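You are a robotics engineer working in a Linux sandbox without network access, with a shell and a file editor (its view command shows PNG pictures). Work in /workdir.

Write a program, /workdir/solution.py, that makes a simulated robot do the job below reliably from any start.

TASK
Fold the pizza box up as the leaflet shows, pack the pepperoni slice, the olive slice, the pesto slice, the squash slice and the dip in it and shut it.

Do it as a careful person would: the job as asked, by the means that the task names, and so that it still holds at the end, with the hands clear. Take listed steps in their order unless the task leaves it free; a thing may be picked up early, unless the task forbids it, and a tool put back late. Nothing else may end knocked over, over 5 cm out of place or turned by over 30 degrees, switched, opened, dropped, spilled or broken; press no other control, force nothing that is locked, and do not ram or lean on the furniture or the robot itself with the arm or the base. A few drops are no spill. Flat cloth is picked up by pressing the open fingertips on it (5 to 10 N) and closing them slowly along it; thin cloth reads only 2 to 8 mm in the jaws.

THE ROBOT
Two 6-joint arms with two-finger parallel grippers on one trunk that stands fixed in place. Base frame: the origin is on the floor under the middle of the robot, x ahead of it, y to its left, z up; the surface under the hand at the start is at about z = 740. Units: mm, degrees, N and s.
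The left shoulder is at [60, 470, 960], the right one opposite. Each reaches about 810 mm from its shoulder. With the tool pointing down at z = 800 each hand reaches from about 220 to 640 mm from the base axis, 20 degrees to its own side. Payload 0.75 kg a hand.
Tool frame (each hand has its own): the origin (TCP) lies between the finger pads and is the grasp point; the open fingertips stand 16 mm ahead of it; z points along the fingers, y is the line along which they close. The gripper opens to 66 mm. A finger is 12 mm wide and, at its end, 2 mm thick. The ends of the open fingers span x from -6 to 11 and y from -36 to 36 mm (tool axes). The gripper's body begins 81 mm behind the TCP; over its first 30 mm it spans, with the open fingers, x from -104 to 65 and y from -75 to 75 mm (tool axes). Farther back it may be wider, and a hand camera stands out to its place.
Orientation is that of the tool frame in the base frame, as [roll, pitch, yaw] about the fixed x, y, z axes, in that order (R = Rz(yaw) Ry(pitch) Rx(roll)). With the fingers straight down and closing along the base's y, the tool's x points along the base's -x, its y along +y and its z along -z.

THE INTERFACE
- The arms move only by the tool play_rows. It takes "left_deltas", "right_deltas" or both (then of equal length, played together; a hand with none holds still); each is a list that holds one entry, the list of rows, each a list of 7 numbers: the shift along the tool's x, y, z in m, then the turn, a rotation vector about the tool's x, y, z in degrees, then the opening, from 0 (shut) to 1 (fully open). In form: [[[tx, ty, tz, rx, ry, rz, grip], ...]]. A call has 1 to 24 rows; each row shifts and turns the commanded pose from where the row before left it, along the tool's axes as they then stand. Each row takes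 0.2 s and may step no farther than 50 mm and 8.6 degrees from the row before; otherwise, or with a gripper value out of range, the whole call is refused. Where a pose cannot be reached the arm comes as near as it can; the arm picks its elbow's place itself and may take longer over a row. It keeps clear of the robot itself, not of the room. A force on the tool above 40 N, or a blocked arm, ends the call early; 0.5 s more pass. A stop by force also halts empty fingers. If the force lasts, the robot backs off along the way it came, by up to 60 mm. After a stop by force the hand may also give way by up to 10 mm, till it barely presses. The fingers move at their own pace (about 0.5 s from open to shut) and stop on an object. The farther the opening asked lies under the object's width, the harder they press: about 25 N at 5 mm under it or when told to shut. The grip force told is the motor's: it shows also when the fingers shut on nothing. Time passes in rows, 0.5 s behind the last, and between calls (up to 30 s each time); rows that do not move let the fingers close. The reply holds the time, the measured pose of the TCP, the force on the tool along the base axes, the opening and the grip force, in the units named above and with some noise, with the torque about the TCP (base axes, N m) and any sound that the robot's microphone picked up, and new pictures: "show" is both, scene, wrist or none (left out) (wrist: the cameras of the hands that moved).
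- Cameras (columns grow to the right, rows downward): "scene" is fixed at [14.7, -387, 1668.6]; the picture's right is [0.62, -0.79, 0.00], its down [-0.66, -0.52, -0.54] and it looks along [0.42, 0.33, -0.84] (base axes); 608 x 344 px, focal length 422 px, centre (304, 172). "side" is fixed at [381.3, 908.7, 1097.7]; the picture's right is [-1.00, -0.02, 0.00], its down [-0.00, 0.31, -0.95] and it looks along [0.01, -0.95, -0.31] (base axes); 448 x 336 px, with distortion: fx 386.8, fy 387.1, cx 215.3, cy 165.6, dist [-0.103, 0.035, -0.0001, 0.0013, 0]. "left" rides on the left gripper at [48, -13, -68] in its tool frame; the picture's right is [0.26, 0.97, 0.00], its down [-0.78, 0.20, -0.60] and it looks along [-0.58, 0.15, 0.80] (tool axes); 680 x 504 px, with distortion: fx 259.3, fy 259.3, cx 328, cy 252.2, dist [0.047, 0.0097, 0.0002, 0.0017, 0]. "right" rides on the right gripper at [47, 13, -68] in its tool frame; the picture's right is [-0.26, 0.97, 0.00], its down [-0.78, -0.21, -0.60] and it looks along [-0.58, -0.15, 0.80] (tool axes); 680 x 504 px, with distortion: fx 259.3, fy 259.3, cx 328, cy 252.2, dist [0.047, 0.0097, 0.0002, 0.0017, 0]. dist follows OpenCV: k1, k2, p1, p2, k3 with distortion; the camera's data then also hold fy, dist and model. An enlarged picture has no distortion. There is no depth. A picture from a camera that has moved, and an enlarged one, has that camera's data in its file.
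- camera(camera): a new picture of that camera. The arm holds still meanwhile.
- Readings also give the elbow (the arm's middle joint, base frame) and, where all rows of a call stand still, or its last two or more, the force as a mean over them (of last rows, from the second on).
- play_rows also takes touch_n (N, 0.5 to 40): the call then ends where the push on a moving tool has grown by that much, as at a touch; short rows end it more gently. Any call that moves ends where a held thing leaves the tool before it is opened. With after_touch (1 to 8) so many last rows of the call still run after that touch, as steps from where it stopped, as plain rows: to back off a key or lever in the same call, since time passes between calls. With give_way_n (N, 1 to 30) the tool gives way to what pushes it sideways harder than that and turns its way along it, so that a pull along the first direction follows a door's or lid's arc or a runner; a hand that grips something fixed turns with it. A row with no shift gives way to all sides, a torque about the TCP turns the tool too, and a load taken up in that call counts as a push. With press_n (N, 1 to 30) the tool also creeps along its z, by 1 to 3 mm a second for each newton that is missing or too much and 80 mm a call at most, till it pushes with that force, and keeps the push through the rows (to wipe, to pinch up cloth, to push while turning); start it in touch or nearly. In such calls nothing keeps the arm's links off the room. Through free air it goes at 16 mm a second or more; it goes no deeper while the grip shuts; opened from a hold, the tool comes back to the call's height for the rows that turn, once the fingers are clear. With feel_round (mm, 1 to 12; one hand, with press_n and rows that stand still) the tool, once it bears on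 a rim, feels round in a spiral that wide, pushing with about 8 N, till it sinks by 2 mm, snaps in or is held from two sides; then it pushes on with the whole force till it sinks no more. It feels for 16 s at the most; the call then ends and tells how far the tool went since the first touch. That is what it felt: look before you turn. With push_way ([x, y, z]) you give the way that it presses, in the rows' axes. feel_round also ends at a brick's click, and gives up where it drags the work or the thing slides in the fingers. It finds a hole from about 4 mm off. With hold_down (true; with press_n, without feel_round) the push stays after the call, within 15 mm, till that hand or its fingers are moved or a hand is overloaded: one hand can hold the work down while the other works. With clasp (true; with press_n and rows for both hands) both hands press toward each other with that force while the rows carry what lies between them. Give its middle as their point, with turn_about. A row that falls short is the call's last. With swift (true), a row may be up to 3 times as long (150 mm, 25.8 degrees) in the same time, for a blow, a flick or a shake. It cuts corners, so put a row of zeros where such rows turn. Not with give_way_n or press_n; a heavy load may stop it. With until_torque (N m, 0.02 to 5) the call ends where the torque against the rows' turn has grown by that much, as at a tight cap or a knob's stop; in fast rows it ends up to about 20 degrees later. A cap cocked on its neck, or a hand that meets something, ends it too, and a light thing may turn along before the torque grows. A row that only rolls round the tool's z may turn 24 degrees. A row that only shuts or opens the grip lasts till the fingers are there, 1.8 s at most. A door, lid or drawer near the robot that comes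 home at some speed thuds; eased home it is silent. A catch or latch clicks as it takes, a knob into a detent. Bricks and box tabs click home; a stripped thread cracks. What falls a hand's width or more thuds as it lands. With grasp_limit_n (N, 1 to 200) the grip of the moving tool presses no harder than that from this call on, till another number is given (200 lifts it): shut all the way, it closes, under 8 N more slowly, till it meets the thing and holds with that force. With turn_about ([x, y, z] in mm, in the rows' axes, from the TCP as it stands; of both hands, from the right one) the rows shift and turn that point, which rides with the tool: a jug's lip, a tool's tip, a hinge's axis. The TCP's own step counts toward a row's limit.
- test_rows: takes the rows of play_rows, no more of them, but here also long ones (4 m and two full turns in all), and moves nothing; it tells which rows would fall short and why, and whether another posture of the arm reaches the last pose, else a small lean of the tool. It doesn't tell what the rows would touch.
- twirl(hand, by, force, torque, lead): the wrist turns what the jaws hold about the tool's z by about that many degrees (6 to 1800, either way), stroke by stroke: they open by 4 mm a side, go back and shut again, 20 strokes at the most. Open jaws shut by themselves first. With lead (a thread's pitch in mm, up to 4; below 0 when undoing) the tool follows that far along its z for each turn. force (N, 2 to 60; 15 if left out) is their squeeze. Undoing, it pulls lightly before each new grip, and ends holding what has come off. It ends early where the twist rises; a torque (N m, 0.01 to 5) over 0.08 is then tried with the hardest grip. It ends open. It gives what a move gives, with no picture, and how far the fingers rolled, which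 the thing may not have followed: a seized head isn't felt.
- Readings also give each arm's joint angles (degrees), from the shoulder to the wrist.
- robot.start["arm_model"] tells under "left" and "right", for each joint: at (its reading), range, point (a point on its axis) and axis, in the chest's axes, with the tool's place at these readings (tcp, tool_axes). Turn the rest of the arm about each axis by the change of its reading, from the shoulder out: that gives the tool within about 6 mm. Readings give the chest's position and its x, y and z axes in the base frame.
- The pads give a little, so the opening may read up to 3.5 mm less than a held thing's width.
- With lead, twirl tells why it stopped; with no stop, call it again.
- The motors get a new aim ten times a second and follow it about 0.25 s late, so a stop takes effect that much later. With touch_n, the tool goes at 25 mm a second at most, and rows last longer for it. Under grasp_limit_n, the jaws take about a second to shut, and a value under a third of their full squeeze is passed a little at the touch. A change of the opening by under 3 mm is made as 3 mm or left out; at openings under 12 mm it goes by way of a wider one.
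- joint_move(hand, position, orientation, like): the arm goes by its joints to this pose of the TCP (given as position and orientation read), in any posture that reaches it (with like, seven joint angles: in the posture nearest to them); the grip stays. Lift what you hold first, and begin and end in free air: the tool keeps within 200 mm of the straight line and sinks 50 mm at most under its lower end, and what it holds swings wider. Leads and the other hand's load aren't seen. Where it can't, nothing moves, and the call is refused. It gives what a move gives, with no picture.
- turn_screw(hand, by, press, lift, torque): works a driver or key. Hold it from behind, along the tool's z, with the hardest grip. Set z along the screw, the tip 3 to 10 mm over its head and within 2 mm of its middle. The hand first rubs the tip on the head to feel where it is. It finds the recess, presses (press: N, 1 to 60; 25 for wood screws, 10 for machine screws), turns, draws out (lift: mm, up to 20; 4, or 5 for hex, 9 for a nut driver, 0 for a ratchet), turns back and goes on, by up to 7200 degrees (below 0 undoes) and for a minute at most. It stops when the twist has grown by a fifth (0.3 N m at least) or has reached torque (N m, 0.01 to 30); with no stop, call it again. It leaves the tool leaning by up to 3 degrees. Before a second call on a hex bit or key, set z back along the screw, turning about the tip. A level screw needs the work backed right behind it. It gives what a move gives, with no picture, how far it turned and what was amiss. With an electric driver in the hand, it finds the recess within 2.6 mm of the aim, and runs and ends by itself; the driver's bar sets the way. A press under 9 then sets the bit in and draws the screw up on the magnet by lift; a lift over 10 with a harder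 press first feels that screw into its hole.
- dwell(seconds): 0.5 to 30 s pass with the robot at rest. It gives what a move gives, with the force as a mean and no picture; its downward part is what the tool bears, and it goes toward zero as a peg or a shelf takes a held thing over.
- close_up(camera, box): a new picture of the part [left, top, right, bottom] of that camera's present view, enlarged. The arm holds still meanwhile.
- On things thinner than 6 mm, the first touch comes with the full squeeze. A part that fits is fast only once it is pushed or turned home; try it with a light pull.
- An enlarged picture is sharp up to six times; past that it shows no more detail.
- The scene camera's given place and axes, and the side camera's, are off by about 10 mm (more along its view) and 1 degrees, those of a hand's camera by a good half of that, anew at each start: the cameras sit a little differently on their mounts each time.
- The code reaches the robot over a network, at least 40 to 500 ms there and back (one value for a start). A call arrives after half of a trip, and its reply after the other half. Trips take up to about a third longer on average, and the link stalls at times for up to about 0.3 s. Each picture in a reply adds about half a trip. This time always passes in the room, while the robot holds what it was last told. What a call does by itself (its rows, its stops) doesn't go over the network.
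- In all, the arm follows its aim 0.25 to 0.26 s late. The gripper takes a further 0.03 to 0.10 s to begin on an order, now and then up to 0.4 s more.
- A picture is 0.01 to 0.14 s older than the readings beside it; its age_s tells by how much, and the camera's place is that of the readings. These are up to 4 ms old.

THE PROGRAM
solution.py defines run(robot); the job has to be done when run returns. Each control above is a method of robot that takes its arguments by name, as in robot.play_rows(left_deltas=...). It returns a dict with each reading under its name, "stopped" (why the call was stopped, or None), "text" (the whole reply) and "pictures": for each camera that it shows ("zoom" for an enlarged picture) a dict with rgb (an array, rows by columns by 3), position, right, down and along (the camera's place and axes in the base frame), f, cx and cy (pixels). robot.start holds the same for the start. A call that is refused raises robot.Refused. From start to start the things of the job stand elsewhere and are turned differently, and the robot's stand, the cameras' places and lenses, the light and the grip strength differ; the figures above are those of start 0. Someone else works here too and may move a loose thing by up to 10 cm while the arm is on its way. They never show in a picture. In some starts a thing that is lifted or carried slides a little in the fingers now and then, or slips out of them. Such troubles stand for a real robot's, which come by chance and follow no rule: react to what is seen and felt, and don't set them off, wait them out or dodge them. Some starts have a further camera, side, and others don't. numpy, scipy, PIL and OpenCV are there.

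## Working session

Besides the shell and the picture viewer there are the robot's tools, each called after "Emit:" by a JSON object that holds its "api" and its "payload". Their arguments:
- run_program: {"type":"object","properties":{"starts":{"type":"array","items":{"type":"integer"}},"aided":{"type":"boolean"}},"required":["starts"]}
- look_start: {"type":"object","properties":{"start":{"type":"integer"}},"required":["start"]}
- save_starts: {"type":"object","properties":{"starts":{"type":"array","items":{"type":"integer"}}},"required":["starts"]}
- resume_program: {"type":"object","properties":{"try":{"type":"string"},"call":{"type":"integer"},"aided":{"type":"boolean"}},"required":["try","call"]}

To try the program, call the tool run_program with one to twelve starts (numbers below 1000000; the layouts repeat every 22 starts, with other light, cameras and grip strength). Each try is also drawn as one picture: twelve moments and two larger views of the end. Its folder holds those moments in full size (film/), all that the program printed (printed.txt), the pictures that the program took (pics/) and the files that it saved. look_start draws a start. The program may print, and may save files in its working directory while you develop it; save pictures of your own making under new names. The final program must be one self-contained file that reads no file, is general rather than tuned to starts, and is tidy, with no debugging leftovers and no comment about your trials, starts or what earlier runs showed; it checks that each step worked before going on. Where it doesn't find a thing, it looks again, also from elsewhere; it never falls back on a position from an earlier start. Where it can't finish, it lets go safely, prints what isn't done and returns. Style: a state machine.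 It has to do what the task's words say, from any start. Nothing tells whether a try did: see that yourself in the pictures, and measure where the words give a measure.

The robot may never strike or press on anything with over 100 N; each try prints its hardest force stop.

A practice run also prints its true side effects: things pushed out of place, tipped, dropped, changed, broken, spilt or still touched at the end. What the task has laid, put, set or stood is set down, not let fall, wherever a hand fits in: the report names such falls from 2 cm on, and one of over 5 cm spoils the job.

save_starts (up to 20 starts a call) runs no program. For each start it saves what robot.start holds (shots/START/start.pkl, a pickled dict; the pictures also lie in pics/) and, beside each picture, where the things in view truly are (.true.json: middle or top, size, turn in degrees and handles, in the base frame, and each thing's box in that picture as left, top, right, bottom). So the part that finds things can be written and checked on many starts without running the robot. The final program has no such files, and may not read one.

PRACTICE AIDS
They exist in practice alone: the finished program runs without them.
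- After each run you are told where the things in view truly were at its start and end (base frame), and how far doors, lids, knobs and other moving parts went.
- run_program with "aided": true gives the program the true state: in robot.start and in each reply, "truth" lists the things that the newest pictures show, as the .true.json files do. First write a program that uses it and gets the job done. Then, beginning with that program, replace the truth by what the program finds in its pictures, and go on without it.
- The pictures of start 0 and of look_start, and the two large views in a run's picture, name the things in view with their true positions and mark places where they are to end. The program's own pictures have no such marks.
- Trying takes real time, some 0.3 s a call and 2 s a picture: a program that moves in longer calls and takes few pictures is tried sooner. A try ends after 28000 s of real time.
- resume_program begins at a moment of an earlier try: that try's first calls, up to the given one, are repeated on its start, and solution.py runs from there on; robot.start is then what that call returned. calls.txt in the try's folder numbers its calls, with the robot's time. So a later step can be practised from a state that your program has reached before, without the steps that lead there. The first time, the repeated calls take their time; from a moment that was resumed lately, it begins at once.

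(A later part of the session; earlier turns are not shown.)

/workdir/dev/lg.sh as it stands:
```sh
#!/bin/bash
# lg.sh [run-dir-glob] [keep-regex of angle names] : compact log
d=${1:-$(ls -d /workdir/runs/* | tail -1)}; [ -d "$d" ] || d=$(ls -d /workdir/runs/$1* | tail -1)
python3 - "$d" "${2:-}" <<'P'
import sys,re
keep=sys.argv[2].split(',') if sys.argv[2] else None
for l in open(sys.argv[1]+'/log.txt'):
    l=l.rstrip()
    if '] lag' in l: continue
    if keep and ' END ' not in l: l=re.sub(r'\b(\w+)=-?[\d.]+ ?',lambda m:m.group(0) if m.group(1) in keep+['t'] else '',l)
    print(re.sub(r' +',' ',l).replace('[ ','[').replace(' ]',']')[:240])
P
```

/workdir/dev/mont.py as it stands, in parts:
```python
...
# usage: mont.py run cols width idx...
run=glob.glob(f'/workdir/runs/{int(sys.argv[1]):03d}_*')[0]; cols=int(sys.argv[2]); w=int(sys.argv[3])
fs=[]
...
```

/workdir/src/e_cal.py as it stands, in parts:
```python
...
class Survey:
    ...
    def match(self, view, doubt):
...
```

Emit:
{"api": "run_program", "payload": {"starts": [3,14,0,2,7,19], "aided": true}}

```text
start 3: the program ran to its end; ended at 224 s after 88 calls; force stops 0; side effects: none; picture: runs/058_start3/film.png
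truly, at the start (base frame, mm): pizza box middle [412.0, 37.0, 741.0], turned 38.0 degrees; pepperoni slice middle [337.0, -290.0, 759.0], turned -86.0 degrees; pizza box inside top [411.0, 38.0, 742.0], turned 38.0 degrees; olive slice middle [347.0, -379.0, 759.0], turned -85.0 degrees; pesto slice middle [445.0, -279.0, 759.0], turned -81.0 degrees; squash slice middle [454.0, -368.0, 759.0], turned -85.0 degrees; dip middle [551.0, -313.0, 760.0], turned -84.0 degrees; serving board middle [446.0, -324.0, 745.0], turned -84.0 degrees; pizza box left side middle [321.0, -36.0, 741.0], turned to 0.0 degrees (shut 90.0, open 0.0); pizza box back wall middle [337.0, 132.0, 741.0], turned to -0.0 degrees (shut 90.0, open 0.0); pizza box left back ear middle [246.0, 59.0, 741.0], turned to 0.0 degrees (shut 90.0, open 0.0); pizza box front wall middle [487.0, -58.0, 741.0], turned to -0.0 degrees (shut 90.0, open 0.0); pizza box left front ear middle [397.0, -131.0, 741.0], turned to -0.0 degrees (shut 90.0, open 0.0); pizza box right side middle [504.0, 109.0, 741.0], turned to 0.0 degrees (shut 90.0, open 0.0); pizza box wall top middle [505.0, -80.0, 741.0], turned to -0.0 degrees (shut 90.0, open 0.0); pizza box right back ear middle [429.0, 203.0, 741.0], turned to 0.0 degrees (shut 90.0, open 0.0)
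truly, at the end (base frame, mm): pizza box middle [411.0, 64.0, 741.0], turned 17.0 degrees; pepperoni slice middle [337.0, -290.0, 759.0], turned -86.0 degrees; pizza box inside top [411.0, 65.0, 743.0], turned 17.0 degrees; olive slice middle [347.0, -379.0, 759.0], turned -85.0 degrees; pesto slice middle [445.0, -279.0, 759.0], turned -81.0 degrees; squash slice middle [454.0, -368.0, 759.0], turned -85.0 degrees; dip middle [551.0, -313.0, 760.0], turned -84.0 degrees; pizza box back wall middle [376.0, 179.0, 741.0], turned to -0.0 degrees (shut 90.0, open 0.0); pizza box right back ear middle [487.0, 213.0, 741.0], turned to 0.0 degrees (shut 90.0, open 0.0); pizza box right side middle [523.0, 98.0, 741.0], turned to 0.0 degrees (shut 90.0, open 0.0); pizza box left back ear middle [265.0, 144.0, 741.0], turned to 0.0 degrees (shut 90.0, open 0.0); pizza box left side middle [300.0, 29.0, 741.0], turned to 0.0 degrees (shut 90.0, open 0.0); pizza box lid middle [341.0, 290.0, 741.0], turned to 0.0 degrees (shut 90.0, open 0.0); pizza box front wall middle [447.0, -52.0, 741.0], turned to 0.0 degrees (shut 90.0, open 0.0); pizza box right lid wing middle [443.0, 326.0, 741.0], turned to 0.1 degrees (shut 90.0, open 0.0); pizza box right front ear middle [559.0, -19.0, 741.0], turned to 0.0 degrees (shut 90.0, open 0.0)
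truly, parts that move: pizza box left side turns from 90 (shut) to 0 (open) degrees: 0 at the start, 0 to 0 on the way, 0 at the end; pizza box back wall turns from 90 (shut) to 0 (open) degrees: -0 at the start, -0 to -0 on the way, -0 at the end; pizza box left back ear turns from 90 (shut) to 0 (open) degrees: 0 at the start, 0 to 0 on the way, 0 at the end; pizza box front wall turns from 90 (shut) to 0 (open) degrees: -0 at the start, -0 to -0 on the way, 0 at the end; pizza box left front ear turns from 90 (shut) to 0 (open) degrees: -0 at the start, -0 to -0 on the way, 0 at the end; pizza box right side turns from 90 (shut) to 0 (open) degrees: 0 at the start, 0 to 0 on the way, 0 at the end; pizza box wall top turns from 90 (shut) to 0 (open) degrees: -0 at the start, -0 to -0 on the way, 0 at the end; pizza box right back ear turns from 90 (shut) to 0 (open) degrees: 0 at the start, -0.1 to 0 on the way, 0 at the end
fold the near side: the box is not where it was
fold the near side: the box is not where it was
fold the near side: the box is not where it was
fold the near side: the box is not where it was
FAILED fold the near side
calls 88

start 14: the program ran to its end; ended at 1302 s after 621 calls; force stops 0; side effects: pizza olive broken; picture: runs/058_start14/film.png
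truly, at the start (base frame, mm): pizza box middle [472.0, 38.0, 741.0], turned 8.0 degrees; pepperoni slice middle [344.0, -254.0, 759.0], turned -100.0 degrees; pizza box inside top [472.0, 40.0, 742.0], turned 8.0 degrees; olive slice middle [332.0, -343.0, 759.0], turned -99.0 degrees; pesto slice middle [451.0, -268.0, 759.0], turned -95.0 degrees; squash slice middle [439.0, -357.0, 759.0], turned -99.0 degrees; dip middle [546.0, -327.0, 760.0], turned -98.0 degrees; serving board middle [442.0, -312.0, 745.0], turned -98.0 degrees; pizza box left side middle [356.0, 23.0, 741.0], turned to 0.0 degrees (shut 90.0, open 0.0); pizza box left front ear middle [373.0, -98.0, 741.0], turned to -0.0 degrees (shut 90.0, open 0.0); pizza box left back ear middle [341.0, 142.0, 741.0], turned to 0.0 degrees (shut 90.0, open 0.0); pizza box front wall middle [488.0, -82.0, 741.0], turned to -0.0 degrees (shut 90.0, open 0.0); pizza box wall top middle [492.0, -109.0, 741.0], turned to -0.0 degrees (shut 90.0, open 0.0); pizza box inner wall middle [495.0, -137.0, 741.0], turned to 0.0 degrees (shut 90.0, open 0.0); pizza box back wall middle [456.0, 158.0, 741.0], turned to -0.0 degrees (shut 90.0, open 0.0); pizza box left lid wing middle [334.0, 263.0, 741.0], turned to 0.0 degrees (shut 90.0, open 0.0)
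truly, at the end (base frame, mm): pizza box middle [405.0, -70.0, 741.0], turned 1.0 degrees; pepperoni slice middle [371.0, -8.0, 750.0], turned -87.0 degrees; pizza box inside top [405.0, -69.0, 742.0], turned 1.0 degrees; olive slice middle [375.0, -124.0, 750.0], turned -90.0 degrees; pesto slice middle [448.0, -11.0, 751.0], turned -94.0 degrees; squash slice middle [448.0, -121.0, 751.0], turned -84.0 degrees; dip middle [406.0, -67.0, 753.0], turned 173.0 degrees; serving board middle [442.0, -312.0, 745.0], turned -98.0 degrees; pizza box wall top middle [407.0, -163.0, 792.0], turned to 92.7 degrees (shut 90.0, open 0.0); pizza box left front ear middle [345.0, -165.0, 766.0], turned to 89.6 degrees (shut 90.0, open 0.0); pizza box front wall middle [407.0, -166.0, 767.0], turned to 89.5 degrees (shut 90.0, open 0.0); pizza box inner wall middle [407.0, -160.0, 767.0], turned to 86.5 degrees (shut 90.0, open 0.0); pizza box lid flap middle [407.0, -156.0, 764.0], turned to 85.5 degrees (shut 90.0, open 0.0); pizza box right front ear middle [469.0, -162.0, 767.0], turned to 89.6 degrees (shut 90.0, open 0.0); pizza box left side middle [314.0, -73.0, 767.0], turned to 89.9 degrees (shut 90.0, open 0.0); pizza box left lid wing middle [322.0, -69.0, 769.0], turned to 102.6 degrees (shut 90.0, open 0.0)
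truly, parts that move: pizza box left side turns from 90 (shut) to 0 (open) degrees: 0 at the start, 0 to 142.7 on the way, 89.9 at the end; pizza box left front ear turns from 90 (shut) to 0 (open) degrees: -0 at the start, -14.1 to 167.5 on the way, 89.6 at the end; pizza box left back ear turns from 90 (shut) to 0 (open) degrees: 0 at the start, -14.1 to 167.8 on the way, 89.4 at the end; pizza box front wall turns from 90 (shut) to 0 (open) degrees: -0 at the start, -0.1 to 90.7 on the way, 89.5 at the end; pizza box wall top turns from 90 (shut) to 0 (open) degrees: -0 at the start, -0 to 93 on the way, 92.7 at the end; pizza box inner wall turns from 90 (shut) to 0 (open) degrees: 0 at the start, -0.1 to 110 on the way, 86.5 at the end; pizza box back wall turns from 90 (shut) to 0 (open) degrees: -0 at the start, -3.3 to 87.1 on the way, 87.1 at the end; pizza box left lid wing turns from 90 (shut) to 0 (open) degrees: 0 at the start, 0 to 172 on the way, 102.6 at the end
calls 621 ns=89.9 nfe=89.6 nbe=89.4 fw=89.5 wt=92.7 iw=86.5 bw=87.1 ng=102.6 lid=94.3 fbe=86.2 fg=88.5 lf=85.5 fs=89.5 ffe=89.6

start 0: the program ran to its end; ended at 1247 s after 603 calls; force stops 0; side effects: pizza pepperoni broken; picture: runs/058_start0/film.png
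truly, at the start (base frame, mm): pizza box middle [361.0, 43.0, 741.0], turned -17.0 degrees; pepperoni slice middle [360.0, -287.0, 759.0], turned -95.0 degrees; pizza box inside top [362.0, 44.0, 742.0], turned -17.0 degrees; olive slice middle [356.0, -377.0, 759.0], turned -94.0 degrees; pesto slice middle [468.0, -291.0, 759.0], turned -90.0 degrees; squash slice middle [464.0, -381.0, 759.0], turned -94.0 degrees; dip middle [568.0, -341.0, 760.0], turned -93.0 degrees; serving board middle [463.0, -336.0, 745.0], turned -93.0 degrees; pizza box left side middle [250.0, 78.0, 741.0], turned to 0.0 degrees (shut 90.0, open 0.0); pizza box front wall middle [325.0, -73.0, 741.0], turned to -0.0 degrees (shut 90.0, open 0.0); pizza box left front ear middle [214.0, -39.0, 741.0], turned to -0.0 degrees (shut 90.0, open 0.0); pizza box wall top middle [317.0, -99.0, 741.0], turned to -0.0 degrees (shut 90.0, open 0.0); pizza box inner wall middle [309.0, -126.0, 741.0], turned to 0.0 degrees (shut 90.0, open 0.0); pizza box right side middle [473.0, 8.0, 741.0], turned to 0.0 degrees (shut 90.0, open 0.0); pizza box left back ear middle [286.0, 193.0, 741.0], turned to 0.0 degrees (shut 90.0, open 0.0); pizza box right front ear middle [436.0, -108.0, 741.0], turned to -0.0 degrees (shut 90.0, open 0.0)
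truly, at the end (base frame, mm): pizza box middle [409.0, -88.0, 741.0], turned 1.0 degrees; pepperoni slice middle [371.0, -28.0, 749.0], turned -90.0 degrees; pizza box inside top [409.0, -86.0, 742.0], turned 1.0 degrees; olive slice middle [374.0, -142.0, 751.0], turned -89.0 degrees; pesto slice middle [449.0, -31.0, 751.0], turned -92.0 degrees; squash slice middle [448.0, -138.0, 751.0], turned -85.0 degrees; dip middle [409.0, -85.0, 753.0], turned 178.0 degrees; pizza box wall top middle [411.0, -181.0, 792.0], turned to 93.8 degrees (shut 90.0, open 0.0); pizza box left front ear middle [349.0, -182.0, 767.0], turned to 89.6 degrees (shut 90.0, open 0.0); serving board middle [463.0, -336.0, 745.0], turned -93.0 degrees; pizza box front wall middle [411.0, -184.0, 767.0], turned to 89.5 degrees (shut 90.0, open 0.0); pizza box lid flap middle [411.0, -174.0, 771.0], turned to 87.4 degrees (shut 90.0, open 0.0); pizza box inner wall middle [411.0, -177.0, 767.0], turned to 85.4 degrees (shut 90.0, open 0.0); pizza box right front ear middle [473.0, -180.0, 767.0], turned to 89.6 degrees (shut 90.0, open 0.0); pizza box left lid wing middle [326.0, -87.0, 772.0], turned to 102.6 degrees (shut 90.0, open 0.0); pizza box lid middle [409.0, -81.0, 792.0], turned to 92.3 degrees (shut 90.0, open 0.0)
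truly, parts that move: pizza box left side turns from 90 (shut) to 0 (open) degrees: 0 at the start, 0 to 143.7 on the way, 89.6 at the end; pizza box front wall turns from 90 (shut) to 0 (open) degrees: -0 at the start, -0.1 to 90.9 on the way, 89.5 at the end; pizza box left front ear turns from 90 (shut) to 0 (open) degrees: -0 at the start, -17.6 to 167.1 on the way, 89.6 at the end; pizza box wall top turns from 90 (shut) to 0 (open) degrees: -0 at the start, -0 to 93.8 on the way, 93.8 at the end; pizza box inner wall turns from 90 (shut) to 0 (open) degrees: 0 at the start, -0.1 to 109.4 on the way, 85.4 at the end; pizza box right side turns from 90 (shut) to 0 (open) degrees: 0 at the start, 0 to 137.1 on the way, 89.6 at the end; pizza box left back ear turns from 90 (shut) to 0 (open) degrees: 0 at the start, -17.5 to 166.6 on the way, 89.5 at the end; pizza box right front ear turns from 90 (shut) to 0 (open) degrees: -0 at the start, -2.8 to 167 on the way, 89.6 at the end
fold the lid flap: the box is not where it was
calls 603 ns=89.6 fw=89.5 nfe=89.6 wt=93.8 iw=85.4 fs=89.6 nbe=89.5 ffe=89.6 bw=87.6 fbe=89 lid=92.3 ng=102.6 fg=89.1 lf=87.4

start 2: the program ran to its end; ended at 326 s after 124 calls; force stops 0; side effects: none; picture: runs/058_start2/film.png
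truly, at the start (base frame, mm): pizza box middle [412.0, 39.0, 741.0], turned -30.0 degrees; pepperoni slice middle [354.0, -247.0, 759.0], turned -102.0 degrees; pizza box inside top [412.0, 40.0, 742.0], turned -30.0 degrees; olive slice middle [339.0, -336.0, 759.0], turned -101.0 degrees; pesto slice middle [461.0, -265.0, 759.0], turned -97.0 degrees; squash slice middle [446.0, -354.0, 759.0], turned -101.0 degrees; dip middle [554.0, -326.0, 760.0], turned -100.0 degrees; pizza box front wall middle [352.0, -66.0, 741.0], turned to -0.0 degrees (shut 90.0, open 0.0); pizza box left side middle [310.0, 97.0, 741.0], turned to 0.0 degrees (shut 90.0, open 0.0); pizza box left front ear middle [250.0, -10.0, 741.0], turned to -0.0 degrees (shut 90.0, open 0.0); pizza box wall top middle [338.0, -91.0, 741.0], turned to -0.0 degrees (shut 90.0, open 0.0); pizza box inner wall middle [324.0, -115.0, 741.0], turned to 0.0 degrees (shut 90.0, open 0.0); pizza box right side middle [513.0, -18.0, 741.0], turned to 0.0 degrees (shut 90.0, open 0.0); pizza box back wall middle [471.0, 144.0, 741.0], turned to -0.0 degrees (shut 90.0, open 0.0); pizza box right front ear middle [453.0, -124.0, 741.0], turned to -0.0 degrees (shut 90.0, open 0.0); pizza box left back ear middle [370.0, 201.0, 741.0], turned to 0.0 degrees (shut 90.0, open 0.0)
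truly, at the end (base frame, mm): pizza box middle [429.0, 67.0, 741.0], turned -5.0 degrees; pepperoni slice middle [354.0, -247.0, 759.0], turned -102.0 degrees; pizza box inside top [429.0, 69.0, 743.0], turned -5.0 degrees; olive slice middle [339.0, -336.0, 759.0], turned -101.0 degrees; pesto slice middle [461.0, -265.0, 759.0], turned -97.0 degrees; squash slice middle [446.0, -354.0, 759.0], turned -101.0 degrees; dip middle [554.0, -326.0, 760.0], turned -100.0 degrees; pizza box back wall middle [441.0, 188.0, 741.0], turned to -0.0 degrees (shut 90.0, open 0.0); pizza box left back ear middle [325.0, 198.0, 741.0], turned to 0.1 degrees (shut 90.0, open 0.0); pizza box left side middle [313.0, 78.0, 741.0], turned to 0.0 degrees (shut 90.0, open 0.0); pizza box right back ear middle [556.0, 176.0, 741.0], turned to 0.0 degrees (shut 90.0, open 0.0); pizza box right side middle [545.0, 56.0, 741.0], turned to 0.1 degrees (shut 90.0, open 0.0); pizza box lid middle [452.0, 304.0, 741.0], turned to 0.0 degrees (shut 90.0, open 0.0); pizza box front wall middle [418.0, -53.0, 741.0], turned to 0.0 degrees (shut 90.0, open 0.0); pizza box left lid wing middle [345.0, 317.0, 741.0], turned to 0.1 degrees (shut 90.0, open 0.0); serving board middle [450.0, -309.0, 745.0], turned -100.0 degrees
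truly, parts that move: pizza box front wall turns from 90 (shut) to 0 (open) degrees: -0 at the start, -0 to -0 on the way, 0 at the end; pizza box left side turns from 90 (shut) to 0 (open) degrees: 0 at the start, 0 to 0 on the way, 0 at the end; pizza box left front ear turns from 90 (shut) to 0 (open) degrees: -0 at the start, -0 to -0 on the way, 0 at the end; pizza box wall top turns from 90 (shut) to 0 (open) degrees: -0 at the start, -0 to -0 on the way, -0 at the end; pizza box inner wall turns from 90 (shut) to 0 (open) degrees: 0 at the start, 0 to 0 on the way, -0 at the end; pizza box right side turns from 90 (shut) to 0 (open) degrees: 0 at the start, 0 to 0.1 on the way, 0.1 at the end; pizza box back wall turns from 90 (shut) to 0 (open) degrees: -0 at the start, -0 to -0 on the way, -0 at the end; pizza box right front ear turns from 90 (shut) to 0 (open) degrees: -0 at the start, -0 to 0.1 on the way, 0.1 at the end
fold the near side: the box is not where it was
fold the near side: the box is not where it was
fold the near side: the box does not slide to its place
fold the near side: the box does not slide to its place
FAILED fold the near side
calls 124

start 7: the program ran to its end; ended at 1404 s after 625 calls; force stops 0; side effects: none; picture: runs/058_start7/film.png
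truly, at the start (base frame, mm): pizza box middle [400.0, -3.0, 741.0], turned 33.0 degrees; pepperoni slice middle [303.0, -269.0, 759.0], turned -96.0 degrees; pizza box inside top [399.0, -2.0, 742.0], turned 33.0 degrees; olive slice middle [297.0, -359.0, 759.0], turned -95.0 degrees; pesto slice middle [411.0, -276.0, 759.0], turned -91.0 degrees; squash slice middle [404.0, -366.0, 759.0], turned -95.0 degrees; dip middle [509.0, -328.0, 760.0], turned -94.0 degrees; pizza box left side middle [302.0, -66.0, 741.0], turned to 0.0 degrees (shut 90.0, open 0.0); pizza box left back ear middle [237.0, 36.0, 741.0], turned to 0.0 degrees (shut 90.0, open 0.0); pizza box back wall middle [335.0, 99.0, 741.0], turned to -0.0 degrees (shut 90.0, open 0.0); pizza box left front ear middle [368.0, -168.0, 741.0], turned to -0.0 degrees (shut 90.0, open 0.0); serving board middle [405.0, -321.0, 745.0], turned -94.0 degrees; pizza box front wall middle [465.0, -105.0, 741.0], turned to -0.0 degrees (shut 90.0, open 0.0); pizza box left lid wing middle [180.0, 142.0, 741.0], turned to 0.0 degrees (shut 90.0, open 0.0); pizza box wall top middle [480.0, -128.0, 741.0], turned to -0.0 degrees (shut 90.0, open 0.0); pizza box right side middle [498.0, 60.0, 741.0], turned to 0.0 degrees (shut 90.0, open 0.0)
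truly, at the end (base frame, mm): pizza box middle [399.0, -85.0, 741.0], turned 2.0 degrees; pepperoni slice middle [357.0, -27.0, 751.0], turned -87.0 degrees; pizza box inside top [399.0, -84.0, 742.0], turned 2.0 degrees; olive slice middle [361.0, -136.0, 751.0], turned -88.0 degrees; pesto slice middle [444.0, -20.0, 751.0], turned -94.0 degrees; squash slice middle [443.0, -135.0, 751.0], turned -86.0 degrees; dip middle [401.0, -80.0, 753.0], turned 178.0 degrees; serving board middle [405.0, -321.0, 745.0], turned -94.0 degrees; pizza box wall top middle [402.0, -178.0, 792.0], turned to 91.4 degrees (shut 90.0, open 0.0); pizza box left front ear middle [340.0, -180.0, 767.0], turned to 89.6 degrees (shut 90.0, open 0.0); pizza box front wall middle [402.0, -181.0, 767.0], turned to 89.5 degrees (shut 90.0, open 0.0); pizza box lid flap middle [401.0, -171.0, 772.0], turned to 87.6 degrees (shut 90.0, open 0.0); pizza box inner wall middle [402.0, -175.0, 767.0], turned to 87.8 degrees (shut 90.0, open 0.0); pizza box right front ear middle [464.0, -176.0, 767.0], turned to 89.6 degrees (shut 90.0, open 0.0); pizza box left lid wing middle [312.0, -85.0, 772.0], turned to 91.6 degrees (shut 90.0, open 0.0); pizza box left side middle [308.0, -88.0, 767.0], turned to 89.5 degrees (shut 90.0, open 0.0)
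truly, parts that move: pizza box left side turns from 90 (shut) to 0 (open) degrees: 0 at the start, 0 to 141.5 on the way, 89.5 at the end; pizza box left back ear turns from 90 (shut) to 0 (open) degrees: 0 at the start, -11.5 to 166.3 on the way, 85.3 at the end; pizza box back wall turns from 90 (shut) to 0 (open) degrees: -0 at the start, -2.5 to 27 on the way, 26.6 at the end; pizza box left front ear turns from 90 (shut) to 0 (open) degrees: -0 at the start, -11.6 to 167.6 on the way, 89.6 at the end; pizza box front wall turns from 90 (shut) to 0 (open) degrees: -0 at the start, -0.1 to 90.9 on the way, 89.5 at the end; pizza box left lid wing turns from 90 (shut) to 0 (open) degrees: 0 at the start, 0 to 172 on the way, 91.6 at the end; pizza box wall top turns from 90 (shut) to 0 (open) degrees: -0 at the start, -0.1 to 91.6 on the way, 91.4 at the end; pizza box right side turns from 90 (shut) to 0 (open) degrees: 0 at the start, 0 to 136.7 on the way, 89.5 at the end
fold the near side: the box is not where it was
fold the near side: the box does not slide to its place
fold the lid flap: the box is not where it was
fold the lid flap: the box is not where it was
calls 625 ns=89.5 nbe=85.3 bw=26.6 nfe=89.6 fw=89.5 ng=91.6 wt=91.4 fs=89.5 iw=87.8 lid=92.1 fbe=87.3 fg=88 lf=87.6 ffe=89.6

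start 19: the program ran to its end; ended at 1128 s after 525 calls; force stops 0; side effects: pizza pepperoni broken; picture: runs/058_start19/film.png
truly, at the start (base frame, mm): pizza box middle [358.0, -4.0, 741.0], turned -23.0 degrees; pepperoni slice middle [280.0, -272.0, 759.0], turned -87.0 degrees; pizza box inside top [358.0, -3.0, 743.0], turned -23.0 degrees; olive slice middle [288.0, -362.0, 759.0], turned -86.0 degrees; pesto slice middle [388.0, -263.0, 759.0], turned -82.0 degrees; squash slice middle [395.0, -353.0, 759.0], turned -86.0 degrees; dip middle [493.0, -299.0, 760.0], turned -85.0 degrees; serving board middle [388.0, -308.0, 745.0], turned -85.0 degrees; pizza box left side middle [250.0, 40.0, 741.0], turned to 0.0 degrees (shut 90.0, open 0.0); pizza box left front ear middle [203.0, -72.0, 741.0], turned to -0.0 degrees (shut 90.0, open 0.0); pizza box front wall middle [311.0, -116.0, 741.0], turned to -0.0 degrees (shut 90.0, open 0.0); pizza box right front ear middle [419.0, -162.0, 741.0], turned to -0.0 degrees (shut 90.0, open 0.0); pizza box inner wall middle [290.0, -168.0, 741.0], turned to 0.0 degrees (shut 90.0, open 0.0); pizza box wall top middle [301.0, -142.0, 741.0], turned to 0.0 degrees (shut 90.0, open 0.0); pizza box left back ear middle [296.0, 151.0, 741.0], turned to 0.0 degrees (shut 90.0, open 0.0); pizza box back wall middle [404.0, 108.0, 741.0], turned to 0.0 degrees (shut 90.0, open 0.0)
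truly, at the end (base frame, mm): pizza box middle [406.0, -76.0, 741.0], turned 0.0 degrees; pepperoni slice middle [367.0, -10.0, 748.0], turned -89.0 degrees; pizza box inside top [406.0, -74.0, 742.0], turned 0.0 degrees; olive slice middle [374.0, -129.0, 751.0], turned -90.0 degrees; pesto slice middle [449.0, -17.0, 751.0], turned -94.0 degrees; squash slice middle [447.0, -126.0, 751.0], turned -86.0 degrees; dip middle [405.0, -75.0, 753.0], turned -174.0 degrees; serving board middle [388.0, -308.0, 745.0], turned -85.0 degrees; pizza box wall top middle [406.0, -169.0, 792.0], turned to 91.6 degrees (shut 90.0, open 0.0); pizza box left front ear middle [344.0, -169.0, 767.0], turned to 89.6 degrees (shut 90.0, open 0.0); pizza box lid flap middle [406.0, -162.0, 776.0], turned to 88.7 degrees (shut 90.0, open 0.0); pizza box front wall middle [406.0, -172.0, 767.0], turned to 89.4 degrees (shut 90.0, open 0.0); pizza box inner wall middle [406.0, -166.0, 767.0], turned to 87.6 degrees (shut 90.0, open 0.0); pizza box right front ear middle [469.0, -169.0, 767.0], turned to 89.6 degrees (shut 90.0, open 0.0); pizza box left lid wing middle [327.0, -74.0, 777.0], turned to 115.7 degrees (shut 90.0, open 0.0); pizza box lid middle [406.0, -69.0, 794.0], turned to 90.8 degrees (shut 90.0, open 0.0)
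truly, parts that move: pizza box left side turns from 90 (shut) to 0 (open) degrees: 0 at the start, 0 to 141 on the way, 89.4 at the end; pizza box left front ear turns from 90 (shut) to 0 (open) degrees: -0 at the start, -10.7 to 168.8 on the way, 89.6 at the end; pizza box front wall turns from 90 (shut) to 0 (open) degrees: -0 at the start, -0.1 to 91.7 on the way, 89.4 at the end; pizza box right front ear turns from 90 (shut) to 0 (open) degrees: -0 at the start, -2.4 to 165.9 on the way, 89.6 at the end; pizza box inner wall turns from 90 (shut) to 0 (open) degrees: 0 at the start, -0.1 to 109.6 on the way, 87.6 at the end; pizza box wall top turns from 90 (shut) to 0 (open) degrees: 0 at the start, 0 to 92 on the way, 91.6 at the end; pizza box left back ear turns from 90 (shut) to 0 (open) degrees: 0 at the start, -10.6 to 166.9 on the way, 86.2 at the end; pizza box back wall turns from 90 (shut) to 0 (open) degrees: 0 at the start, -2.9 to 26.9 on the way, 26.5 at the end
calls 525 ns=89.4 nfe=89.6 fw=89.4 ffe=89.6 iw=87.6 wt=91.6 nbe=86.2 bw=26.5 ng=115.7 lid=90.8 fbe=85.9 fg=88.9 fs=89.4 lf=88.7
```

```bash
cd /workdir; for s in 19 0 14 7; do echo "== $s"; dev/lg.sh runs/058_start$s ng,fg | awk '/STATE fold the near wing/{p=1} /STATE fold the lid/{p=0} p' | grep "over \|see" | sed -E 's/ o \[.*\|/ |/; s/T \([^|]*\) /T /' | awk '/over/{o=1} o' | grep -A1 "over" | grep -v "^--" | cut -c1-100; dev/lg.sh runs/058_start$s ng,fg,lid,bw,lf | awk '/STATE shut/{p=1} p' | grep -v "tuck l\|^\[[0-9]*\] (\|anchor\|under" | sed -E 's/ o \[.*miss/ miss/; s/gap [0-9. ]*F/F/' | cut -c1-170; done
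```

```text
== 19
[271] over 163 | ng=151.8 
[274] see l 133 204 [416.4 -77.3] -0.9 ng=79 | T ng=77.6 
[277] over 172 | ng=172 
[280] see l 195 259 [416.5 -77.] -0.9 ng=104 | T ng=103.2 
[314] over 173 | ng=103.1 fg=172 
[317] see l 97 98 [394.3 -69.2] 3.1 ng=105 fg=90 | T ng=103.1 fg=89.1 
[496] STATE shut the lid t=1062
[499] see l 211 236 [405.6 -72.7] 0.8 ng=106 fg=90 lf=72 bw=26 lid=-1 | T ([404.0, -75.0], 0.0, 0) ng=103 lid=-1.3 fg=89 lf=71
[501] see r 76 78 [405.3 -75.4] 0.5 ng=106 fg=90 lf=72 bw=26 lid=-1 | T ([404.0, -75.0], 0.0, 0) ng=103 lf=71
[509] upright miss [-3.7 3.1 -2.5] F [-2. 3. 2.] | ng=103 lid=8.2 fg=89 lf=71
[510] lid miss [2. 3.7 -2.9] F [-11. 15. 7.] | ng=103 lid=65.6 fg=89 lf=71
[519] low miss [-0.2 -2.1 4.2] F [-6. 10. 10.] | ng=105.2 lid=85.5 fg=88.9 lf=93
[520] home miss [0.7 -1.8 0.7] F [6. -7. 11.] | ng=114.1 lid=91.1 fg=88.9 lf=88.9
[524] see l 258 278 [407.1 -75.2] 0.6 ng=106 fg=87 lf=72 bw=89 lid=89 | T ([406.0, -76.0], 0.0, 0) ng=115.7 lid=90.8 lf=88.7
[524] lid height 55.84886266467347
[525] END shut the lid True ns=89.4 nfe=89.6 fw=89.4 ffe=89.6 iw=87.6 wt=91.6 nbe=86.2 bw=26.5 ng=115.7 lid=90.8 fbe=85.9 fg=88.9 fs=89.4 lf=88.7 ([406.0, -76.0], 0.0, 0)
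== 0
[297] over 163 | ng=158.7
[300] see l 132 181 [417.9 -79.6] -1.6 ng=82 | T ng=81.3
[303] over 172 | ng=172
[306] see l 182 242 [418.7 -78.9] -1.7 ng=102 | T ng=103.2
[353] over 173 | ng=103 fg=172
[356] see l 106 131 [394.2 -72.1] 4.6 ng=105 fg=90 | T ng=103 fg=89.3
[542] STATE shut the lid t=1102
[545] see l 248 320 [399.8 -77.9] 1.6 ng=106 fg=91 lf=71 bw=28 lid=-2 | T ([402.0, -80.0], 2.0, 0) lid=-1.2 ng=102.9 fg=89.2 lf=69.7
[547] see r 82 90 [400.5 -81.4] 1.1 ng=106 fg=91 lf=71 bw=28 lid=-2 | T ([402.0, -80.0], 2.0, 0) ng=102.9 lf=69.7
[553] upright miss [-0.8 2.1 -2.3] F [-7. 8. 0.] | lid=7.6 ng=102.9 fg=89.2 lf=69.7
[554] lid miss [-0.1 1.9 -0.2] F [-12. 18. 10.] | lid=65 ng=102.9 fg=89.2 lf=69.8
[563] low miss [-0.5 -5.4 5.] F [-8. 12. 10.] | lid=85.5 ng=105.3 fg=89.1 lf=93.1
[564] home miss [-0.8 -5.5 8.8] F [6. -5. 17.] | lid=87.1 ng=110.3 fg=89.1 lf=92.4
[568] see l 252 290 [404.7 -82.9] 1.0 ng=106 fg=90 lf=71 bw=88 lid=87 | T ([409.0, -87.0], 1.0, 0) lid=87.2 ng=104.9 lf=90.7
[568] lid height 65.12995484168542
[569] END shut the lid False ns=89.6 fw=89.5 nfe=89.6 wt=93.8 iw=85.3 fs=89.6 nbe=84.5 ffe=89.6 bw=26.3 fbe=89 lid=87.2 ng=104.9 fg=89.1 lf=90.7 ([409.0, -87.0], 1.0, 0)
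[569] STATE shut the lid t=1162
[576] see l 437 450 [406.5 -83.8] 0.8 ng=106 fg=90 lf=63 bw=88 lid=87 | T ([409.0, -87.0], 1.0, 0) lid=87.2 ng=104.9 lf=90.7
[578] see l 218 235 [405.4 -83.1] 1.1 ng=106 fg=90 lf=63 bw=87 lid=88 | T ([409.0, -87.0], 1.0, 0) bw=87.2 lf=90.7
[580] low miss [0.6 -0.9 -1.7] F [-11. 13. 6.] | lid=90 ng=103 fg=89.1 lf=89.4
[581] home miss [1.8 -0. -3.3] F [8. -9. 9.] | lid=94.4 ng=102.6 fg=89.1 lf=85.4
[585] see l 314 408 [404.6 -83.8] 1.0 ng=123 fg=90 lf=60 bw=63 lid=-0 | T ([409.0, -86.0], 1.0, 0) bw=87.7 lf=85.6
[585] lid height 208.57793128056602
[586] END shut the lid False ns=89.6 fw=89.5 nfe=89.6 wt=93.8 iw=85.4 fs=89.6 nbe=89.5 ffe=89.6 bw=87.7 fbe=89 lid=94.3 ng=102.6 fg=89.1 lf=85.6 ([409.0, -86.0], 1.0, 0)
[586] STATE shut the lid t=1205
[593] see l 443 460 [405.9 -84.6] 0.8 ng=123 fg=89 lf=63 bw=88 lid=87 | T ([409.0, -86.0], 1.0, 0) ng=102.6 lf=85.6
[595] see l 235 303 [405.5 -84.4] 0.9 ng=123 fg=89 lf=63 bw=89 lid=90 | T ([409.0, -86.0], 1.0, 0) bw=87.7 lf=85.6
[597] low miss [4.1 -0.6 -4.9] F [-10. 12. 5.] | lid=94.3 ng=102.6 fg=89.1 lf=85.6
[598] home miss [3.5 -0.3 -4.2] F [-4. 7. 14.] | lid=94.2 ng=102.6 fg=89.1 lf=85.6
[602] see l 271 344 [405.1 -87.1] 1.2 ng=123 fg=86 lf=63 bw=89 lid=90 | T ([409.0, -88.0], 1.0, 0) bw=87.6 lf=87.4
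[602] lid height 56.41093277107677
[603] END shut the lid True ns=89.6 fw=89.5 nfe=89.6 wt=93.8 iw=85.4 fs=89.6 nbe=89.5 ffe=89.6 bw=87.6 fbe=89 lid=92.3 ng=102.6 fg=89.1 lf=87.4 ([409.0, -88.0], 1.0, 0)
== 14
[323] over 166 | ng=162.5 
[326] see l 122 172 [412.6 -73.5] -2.1 ng=84 | T ng=83.3 
[329] over 174 | ng=172 
[332] see l 181 223 [412.2 -72.8] -2.3 ng=102 | T ng=103.2 
[379] over 172 | ng=103 fg=172 
[382] see l 87 117 [389.7 -71.8] 3.7 ng=105 fg=90 | T ng=103 fg=88.7 
[557] STATE shut the lid t=1163
[560] see l 236 243 [403.1 -76.5] 0.1 ng=105 fg=89 lf=71 bw=25 lid=-1 | T ([405.0, -78.0], 0.0, 0) ng=103 lid=-1.3 fg=88.6 lf=70
[562] see r 109 113 [403.3 -80.2] -0.0 ng=105 fg=89 lf=71 bw=25 lid=-1 | T ([405.0, -78.0], 0.0, 0) ng=103 lf=70 
[570] upright miss [-2.8 0.5 -2.1] F [-11. 9. 0.] | ng=103 lid=7.8 fg=88.6 lf=70 
[571] lid miss [0.3 0.8 -1.8] F [-12. 16. 6.] | ng=103 lid=65.3 fg=88.6 lf=70 
[580] low miss [-0.6 -4.1 5.3] F [-8. 11. 10.] | ng=104.8 lid=85.2 fg=88.5 lf=92.9 
[581] home miss [-1.6 -4. 8.2] F [-4. 5. 19.] | ng=109.6 lid=86.3 fg=88.5 lf=93.1 
[585] see l 257 271 [404.8 -77.4] -0.2 ng=105 fg=90 lf=71 bw=88 lid=86 | T ([407.0, -80.0], 0.0, 0) ng=105.7 lid=85.6 lf=91.3 
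[585] lid height 71.42464358040871
[586] END shut the lid False ns=89.9 nfe=89.6 nbe=88.9 fw=89.5 wt=92.7 iw=86.5 bw=26.1 ng=105.7 lid=85.6 fbe=86.2 fg=88.5 lf=91.3 fs=89.5 ffe=89.6 ([407.0, -80.0], 0.0, 0
[586] STATE shut the lid t=1228
[593] see l 343 391 [403.6 -73.7] -0.2 ng=105 fg=90 lf=71 bw=90 lid=84 | T ([407.0, -80.0], 0.0, 0) ng=105.7 lid=85.6 lf=91.3 
[595] see l 148 158 [403.3 -79.1] -0.3 ng=105 fg=90 lf=71 bw=91 lid=82 | T ([407.0, -80.0], 0.0, 0) bw=87.1 lf=91.3 
[597] see r 106 117 [405.1 -71.5] -0.2 ng=105 fg=90 lf=72 bw=91 lid=82 | T ([407.0, -80.0], 0.0, 0) ng=105.7 lid=85.6 fg=88.5 lf=91.3 
[605] upright miss [-1.5 3.1 -1.5] F [-10. 10. 0.] | ng=103.3 lid=91.6 fg=88.5 lf=88.1 
[606] lid miss [1.9 0.9 -4.4] F [-11. 12. 3.] | ng=103.1 lid=91.6 fg=88.5 lf=88.1 
[615] low miss [1.9 0.5 -5.5] F [-11. 13. 5.] | ng=102.9 lid=92.4 fg=88.5 lf=87.3 
[616] home miss [2.1 0.3 -2.4] F [10. -12. 11.] | ng=102.6 lid=94.4 fg=88.5 lf=85.4 
[620] see l 288 342 [402.6 -69.9] 1.1 ng=105 fg=88 lf=72 bw=89 lid=89 | T ([405.0, -70.0], 1.0, 0) ng=102.6 lid=94.3 lf=85.5 
[620] lid height 56.65369334245725
[621] END shut the lid True ns=89.9 nfe=89.6 nbe=89.4 fw=89.5 wt=92.7 iw=86.5 bw=87.1 ng=102.6 lid=94.3 fbe=86.2 fg=88.5 lf=85.5 fs=89.5 ffe=89.6 ([405.0, -70.0], 1.0, 0)
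== 7
[338] over 167 | ng=162.6 
[341] see l 117 165 [416.6 -83.7] -0.4 ng=85 | T ng=83.9 
[343] over 174 | ng=172 
[346] see l 113 162 [416.2 -83.6] -0.4 ng=93 | T ng=92.1 
[401] over 173 | ng=91.9 fg=169.6
[404] see l 97 100 [393.4 -73.2] 6.8 ng=94 fg=89 | T ng=91.9 fg=88.2
[599] STATE shut the lid t=1340
[602] see l 189 211 [402.7 -83.] 1.3 ng=91 fg=89 lf=72 bw=26 lid=-1 | T ([398.0, -85.0], 1.0, 0) ng=91.8 lid=-1.2 fg=88 lf=71.2
[604] see r 93 94 [402.6 -86.3] 1.4 ng=91 fg=89 lf=72 bw=26 lid=-1 | T ([398.0, -85.0], 1.0, 0) ng=91.8 lf=71.2 
[609] upright miss [-1. 5.2 -1.2] F [-9. 9. 1.] | ng=91.8 lid=7.8 fg=88 lf=71.2 
[610] lid miss [0.6 4.2 -3.5] F [-9. 13. 4.] | ng=91.8 lid=65.7 fg=88 lf=71.2 
[619] low miss [2.4 2.9 -4.7] F [-11. 13. 5.] | ng=91.6 lid=90.8 fg=88 lf=88.6 
[620] home miss [2.8 2.4 -5.5] F [-4. 3. 11.] | ng=91.6 lid=94.4 fg=88 lf=85.4 
[624] see l 227 235 [402.7 -83.] 1.6 ng=91 fg=87 lf=72 bw=88 lid=90 | T ([399.0, -85.0], 2.0, 0) ng=91.6 lid=92.1 lf=87.6 
[624] lid height 56.44646589481521
[625] END shut the lid True ns=89.5 nbe=85.3 bw=26.6 nfe=89.6 fw=89.5 ng=91.6 wt=91.4 fs=89.5 iw=87.8 lid=92.1 fbe=87.3 fg=88 lf=87.6 ffe=89.6 ([399.0, -85.0], 2.0, 0)
```

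```bash
cd /workdir; for s in 3 2; do echo "== $s"; dev/lg.sh runs/058_start$s xx | awk '/STATE fold the near side/{p=1} p' | head -22 | sed -E 's/gap [0-9. ]*F/F/' | cut -c1-150; done
```

```text
== 3
[35] STATE fold the near side t=83
[37] see l 90 147 [412.1 42.4] 38.9 | T ([412.0, 37.0], 38.0, 0)
[40] slid [435.9 230.1 744.7] miss [13.9 10.1 0.3] F [-15. 3. 16.] |
[40] slid [422.4 18.6 744.7] miss [0.4 -6.4 0.3] F [-1. -12. 18.] |
[43] see l 3 149 [422.5 72.] 2.1 | T ([414.0, 55.0], 25.0, 0)
[43] TROUBLE [('fold_flap', 1330), ('bring_to', 1285)] Trouble('the box is not where it was')
[43] END fold the near side False ([414.0, 55.0], 25.0, 0)
[43] STATE fold the near side t=106
[50] see l 231 274 [414.4 57.1] 25.4 | T ([414.0, 55.0], 25.0, 0)
[52] see l 110 161 [413.8 59.6] 25.7 | T ([414.0, 55.0], 25.0, 0)
[55] slid [436.7 230.9 745.9] miss [14.7 10.9 1.5] F [-12. 1. 11.] |
[55] slid [416.1 19.5 745.] miss [-5.9 -5.5 0.6] F [11. 3. 9.] |
[58] see l 13 131 [421.4 101.1] -0.3 | T ([412.0, 62.0], 19.0, 0)
[58] TROUBLE [('fold_flap', 1330), ('bring_to', 1285)] Trouble('the box is not where it was')
[58] END fold the near side False ([412.0, 62.0], 19.0, 0)
[58] STATE fold the near side t=145
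[65] see l 246 268 [412.5 65.4] 19.4 | T ([412.0, 62.0], 19.0, 0)
[67] see l 129 159 [411.5 66.8] 19.8 | T ([412.0, 62.0], 19.0, 0)
[70] slid [433.5 225.4 745.6] miss [11.5 5.4 1.2] F [-16. 3. 17.] |
[70] slid [416.9 21.3 744.8] miss [-5.1 -3.7 0.4] F [11. 5. 6.] |
[73] see l 12 133 [418.8 99.8] -0.9 | T ([411.0, 63.0], 18.0, 0)
[73] TROUBLE [('fold_flap', 1330), ('bring_to', 1285)] Trouble('the box is not where it was')
== 2
[35] STATE fold the near side t=87
[37] see l 141 159 [410.6 40.] -29.2 | T ([412.0, 39.0], -30.0, 0)
[40] slid [415.5 215.9 745.2] miss [-6.5 -4.1 0.8] F [13. -4. 8.] |
[40] slid [432.8 15.5 744.2] miss [10.8 -9.5 -0.2] F [-14. -10. 16.] |
[43] see l 7 157 [433.1 62.3] 4.4 | T ([430.0, 62.0], -14.0, 0)
[43] TROUBLE [('fold_flap', 1330), ('bring_to', 1285)] Trouble('the box is not where it was')
[43] END fold the near side False ([430.0, 62.0], -14.0, 0)
[43] STATE fold the near side t=109
[50] see l 234 237 [428.8 62.8] -13.3 | T ([430.0, 62.0], -14.0, 0)
[52] see l 148 157 [428.7 63.2] -13.2 | T ([430.0, 62.0], -14.0, 0)
[55] slid [409.8 215.8 744.8] miss [-12.2 -4.2 0.4] F [6. 2. 13.] |
[55] slid [425.4 20.2 744.3] miss [3.4 -4.8 -0.1] F [-14. -11. 18.] |
[58] see l 9 161 [420.5 73.2] 1.0 | T ([432.0, 66.0], -10.0, 0)
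[58] TROUBLE [('fold_flap', 1330), ('bring_to', 1285)] Trouble('the box is not where it was')
[58] END fold the near side False ([432.0, 66.0], -10.0, 0)
[58] STATE fold the near side t=148
[65] see l 235 237 [430.9 66.7] -9.9 | T ([432.0, 66.0], -10.0, 0)
[67] see l 148 154 [431. 67.] -9.8 | T ([432.0, 66.0], -10.0, 0)
[70] slid [414. 216.1 744.9] miss [-8. -3.9 0.5] F [13. -1. 8.] |
[70] slid [424.5 22.5 744.3] miss [2.5 -2.5 -0.1] F [-15. -12. 18.] |
[73] see l 140 163 [430.2 67.5] -8.5 | T ([431.0, 66.0], -9.0, 0)
[76] slid [413.6 215.9 745.1] miss [-8.4 -4.1 0.7] F [12. -1. 9.] |
```

```bash
cd /workdir/dev; cat > sm.py <<'E'
# sm.py RUN : one line per start; per state: calls, p=pinches o=pushes s=slides, ! = failed
import sys,re,glob
for d in sorted(glob.glob(f'/workdir/runs/{int(sys.argv[1]):03d}_*')):
    out=[];low=[];ang={}
    for l in open(d+'/log.txt'):
        m=re.match(r'\[(\d+)\] +(.*)',l)
        if not m: continue
        n,t=int(m[1]),m[2]
        if t.startswith('STATE'):
            w=[x for x in re.sub(r' t=.*','',t).split()[1:] if x!='the']; name=''.join(x[0] for x in w[1:]) if w[0] in('fold','raise','tuck') else w[1][:3] if w[0]=='pack' else w[0][:4]; n0=n; c={'p':0,'o':0,'s':0,'r':0}
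        elif t.startswith('pinch'): c['p']+=.5
        elif t.startswith('over'): c['o']+=1
        elif t.startswith('slid'): c['s']+=.5
        elif t.startswith('press') or t.startswith('gripped') or t.startswith('parted'): c['r']+=1
        elif t.startswith('see'):
            a,e=map(int,t.split()[2:4])
            if a<.45*e: low.append(f'{name}@{n}:{a}/{e}')
        elif t.startswith('END'):
            out.append(name+('!' if 'False' in t else '')+':%d'%(n-n0)+''.join(k+'%g'%v for k,v in c.items() if v>1 or k=='s' and v))
        for k,v in re.findall(r'\b(\w+)=(-?[\d.]+)',t.split('|')[-1] if '|' in t else ''): ang[k]=v
    print(d[-9:].split('_')[-1],' '.join(out)); 
    if low: print('   low',' '.join(low[:8]))
E
python3 sm.py 58; cd ..; for s in 19 0 14 7; do dev/lg.sh runs/058_start$s ns,fs,fw,iw,wt | grep "wedge\|wrap\|home o.*wt\|click" | sed -E 's/ i \[[^]]*\]//; s/gap [0-9. ]*F/F/' | cut -c1-130; done
```

```text
start0 surv:32 find:3 ns:47o2s2 fs:55p2o2s1 fbe:23s1 nbe:12 ffe:16 nfe:12 fw:24 iwi:43 nw:41o2s1 fw:50p2s1 lf!:9s1 lf:32 bw:19 find:3 pep:19 oli:20 pes:20 squ:19 make:26r3 dip:17 shut!:27 shut!:17 shut:17
   low lf@367:24/155
start14 surv:32 find:3 ns:39o2s1 fs:78p3o2s2 fbe:15 nbe:12 ffe:16 nfe:12 fw:19 iwi!:43 iwi:7 nw:58p2o2s2 fw:50p2s1 lf:32s1 bw:19 find:3 pep:19 oli:19 pes:20 squ:20 make:22r2 dip:19 shut!:29 shut:35
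start19 surv:32 find:3 ns:45o2s2 fs:40o2s1 fbe:15 nbe:12 ffe:16 nfe:12 fw:24 iwi:42 nw:41o2s1 fw:37s1 lf:33s1 bw:19 find:3 pep:16 oli:17 pes:20 squ:19 make:30r3 dip:20 shut:29
start2 surv:32 find:3 ns!:8s1 ns!:15s1 ns!:33s4 ns!:33s4
   low ns@43:7/157 ns@58:9/161
start3 surv:32 find:3 ns!:8s1 ns!:15s1 ns!:15s1 ns!:15s1
   low ns@43:3/149 ns@58:13/131 ns@73:12/133 ns@88:12/132
start7 surv:32 find:3 ns!:8s1 ns!:33s4 ns:46o2s1 fs:53p2o2s1 fbe:23s1 nbe:12 ffe:16 nfe:12 fw:21 iwi!:43 iwi:7 nw:39o2s1 fw:58p2.5s1 lf!:9s1 lf!:15s1 lf:33 bw:19 find:3 pep:14 oli:19 pes:19 squ:20 make:22r2 dip:20 shut:26
   low ns@43:6/147 lf@415:19/166 lf@430:20/167
[195] wedge o [100.5 4.1 2.] miss [2.6 4.1 0.5] F [-8. -8. 5.] | ns=77.2 iw=10.5 fs=76.2
[223] wrap o [13.8 5.2 26.6] miss [5.1 5.3 -0.] F [-10. -7. 2.] | ns=91.5 fw=89.1 iw=94 wt=76.9 fs=88.4
[224] home o [5.3 3.7 28.2] miss [2.7 3.8 2.2] F [-13. -18. 4.] | ns=91.5 fw=89.7 iw=96.4 wt=75 fs=88.4
[235] TEXT ['heard: click, click']
[520] home o [-128.4 -1.8 51.5] miss [0.7 -1.8 0.7] F [6. -7. 11.] | fw=89.4 iw=87.6 wt=91.6 fs=89.4 
[220] wedge o [101.4 1. 0.9] miss [3.3 1.3 -0.7] F [-8. -8. 4.] | ns=78.1 iw=9.9 fs=75.9 
[248] wrap o [13. 3.8 26.7] miss [4.3 4. -0.] F [-9. -7. 2.] | ns=91.5 fw=89 wt=77.8 iw=92.4 fs=88.5 
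[249] home o [3.8 2.8 27.8] miss [1.3 2.8 1.8] F [-14. -19. 5.] | ns=91.5 fw=90.5 wt=74.2 iw=96.4 fs=88.4 
[260] TEXT ['heard: click, click']
[564] home o [-130.4 -5.4 60.1] miss [-0.8 -5.5 8.8] F [6. -5. 17.] | ns=89.6 fw=89.5 wt=93.8 iw=85.3 fs=89.6 
[581] home o [-127.4 -0. 47.6] miss [1.8 -0. -3.3] F [8. -9. 9.] | ns=89.6 fw=89.5 wt=93.8 iw=85.4 fs=89.6 
[598] home o [-125.8 -0.3 46.8] miss [3.5 -0.3 -4.2] F [-4. 7. 14.] | ns=89.6 fw=89.5 wt=93.8 iw=85.4 fs=89.6 
[222] wedge o [99.9 -1.9 0.3] miss [1.8 -1.5 -1.5] F [-8. -8. 4.] | ns=78.2 iw=9.7 
[250] wrap o [17.5 1.9 25.9] miss [7. 2.2 -0.7] F [-11. -8. 3.] | ns=91.6 fw=89.2 wt=74.6 iw=97.9 fs=88.3 
[251] home o [3.9 0.2 26.9] miss [3.4 0.2 0.9] F [-12. -16. 5.] | ns=91.7 fw=89.9 wt=70.8 iw=109.3 fs=88.5 
[263] TEXT ['heard: click, click']
[581] home o [-131.6 -4. 59.9] miss [-1.6 -4. 8.2] F [-4. 5. 19.] | fw=89.5 wt=92.7 iw=86.5 fs=89.5 
[616] home o [-127.8 0.3 49.2] miss [2.1 0.3 -2.4] F [10. -12. 11.] | fw=89.5 wt=92.7 iw=86.5 
[255] wedge o [99.8 0.3 1.7] miss [1.6 0.4 0.1] F [-9. -7. 4.] | ns=80.1 iw=11.6 
[283] wrap o [12.6 2.8 29.] miss [4. 3. 2.3] F [-12. -8. 1.] | ns=91.5 fw=89 wt=80.2 fs=88.6 iw=88.7 
[284] home o [3.5 2.2 30.8] miss [0.9 2.2 4.8] F [-2. -3. 6.] | ns=91.5 fw=90.5 wt=75.7 fs=88.5 iw=93.7 
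[295] TEXT ['heard: click, click']
[620] home o [-126.7 2.4 45.7] miss [2.8 2.4 -5.5] F [-4. 3. 11.] | fw=89.4 wt=91.4 fs=89.5 iw=87.8 
```

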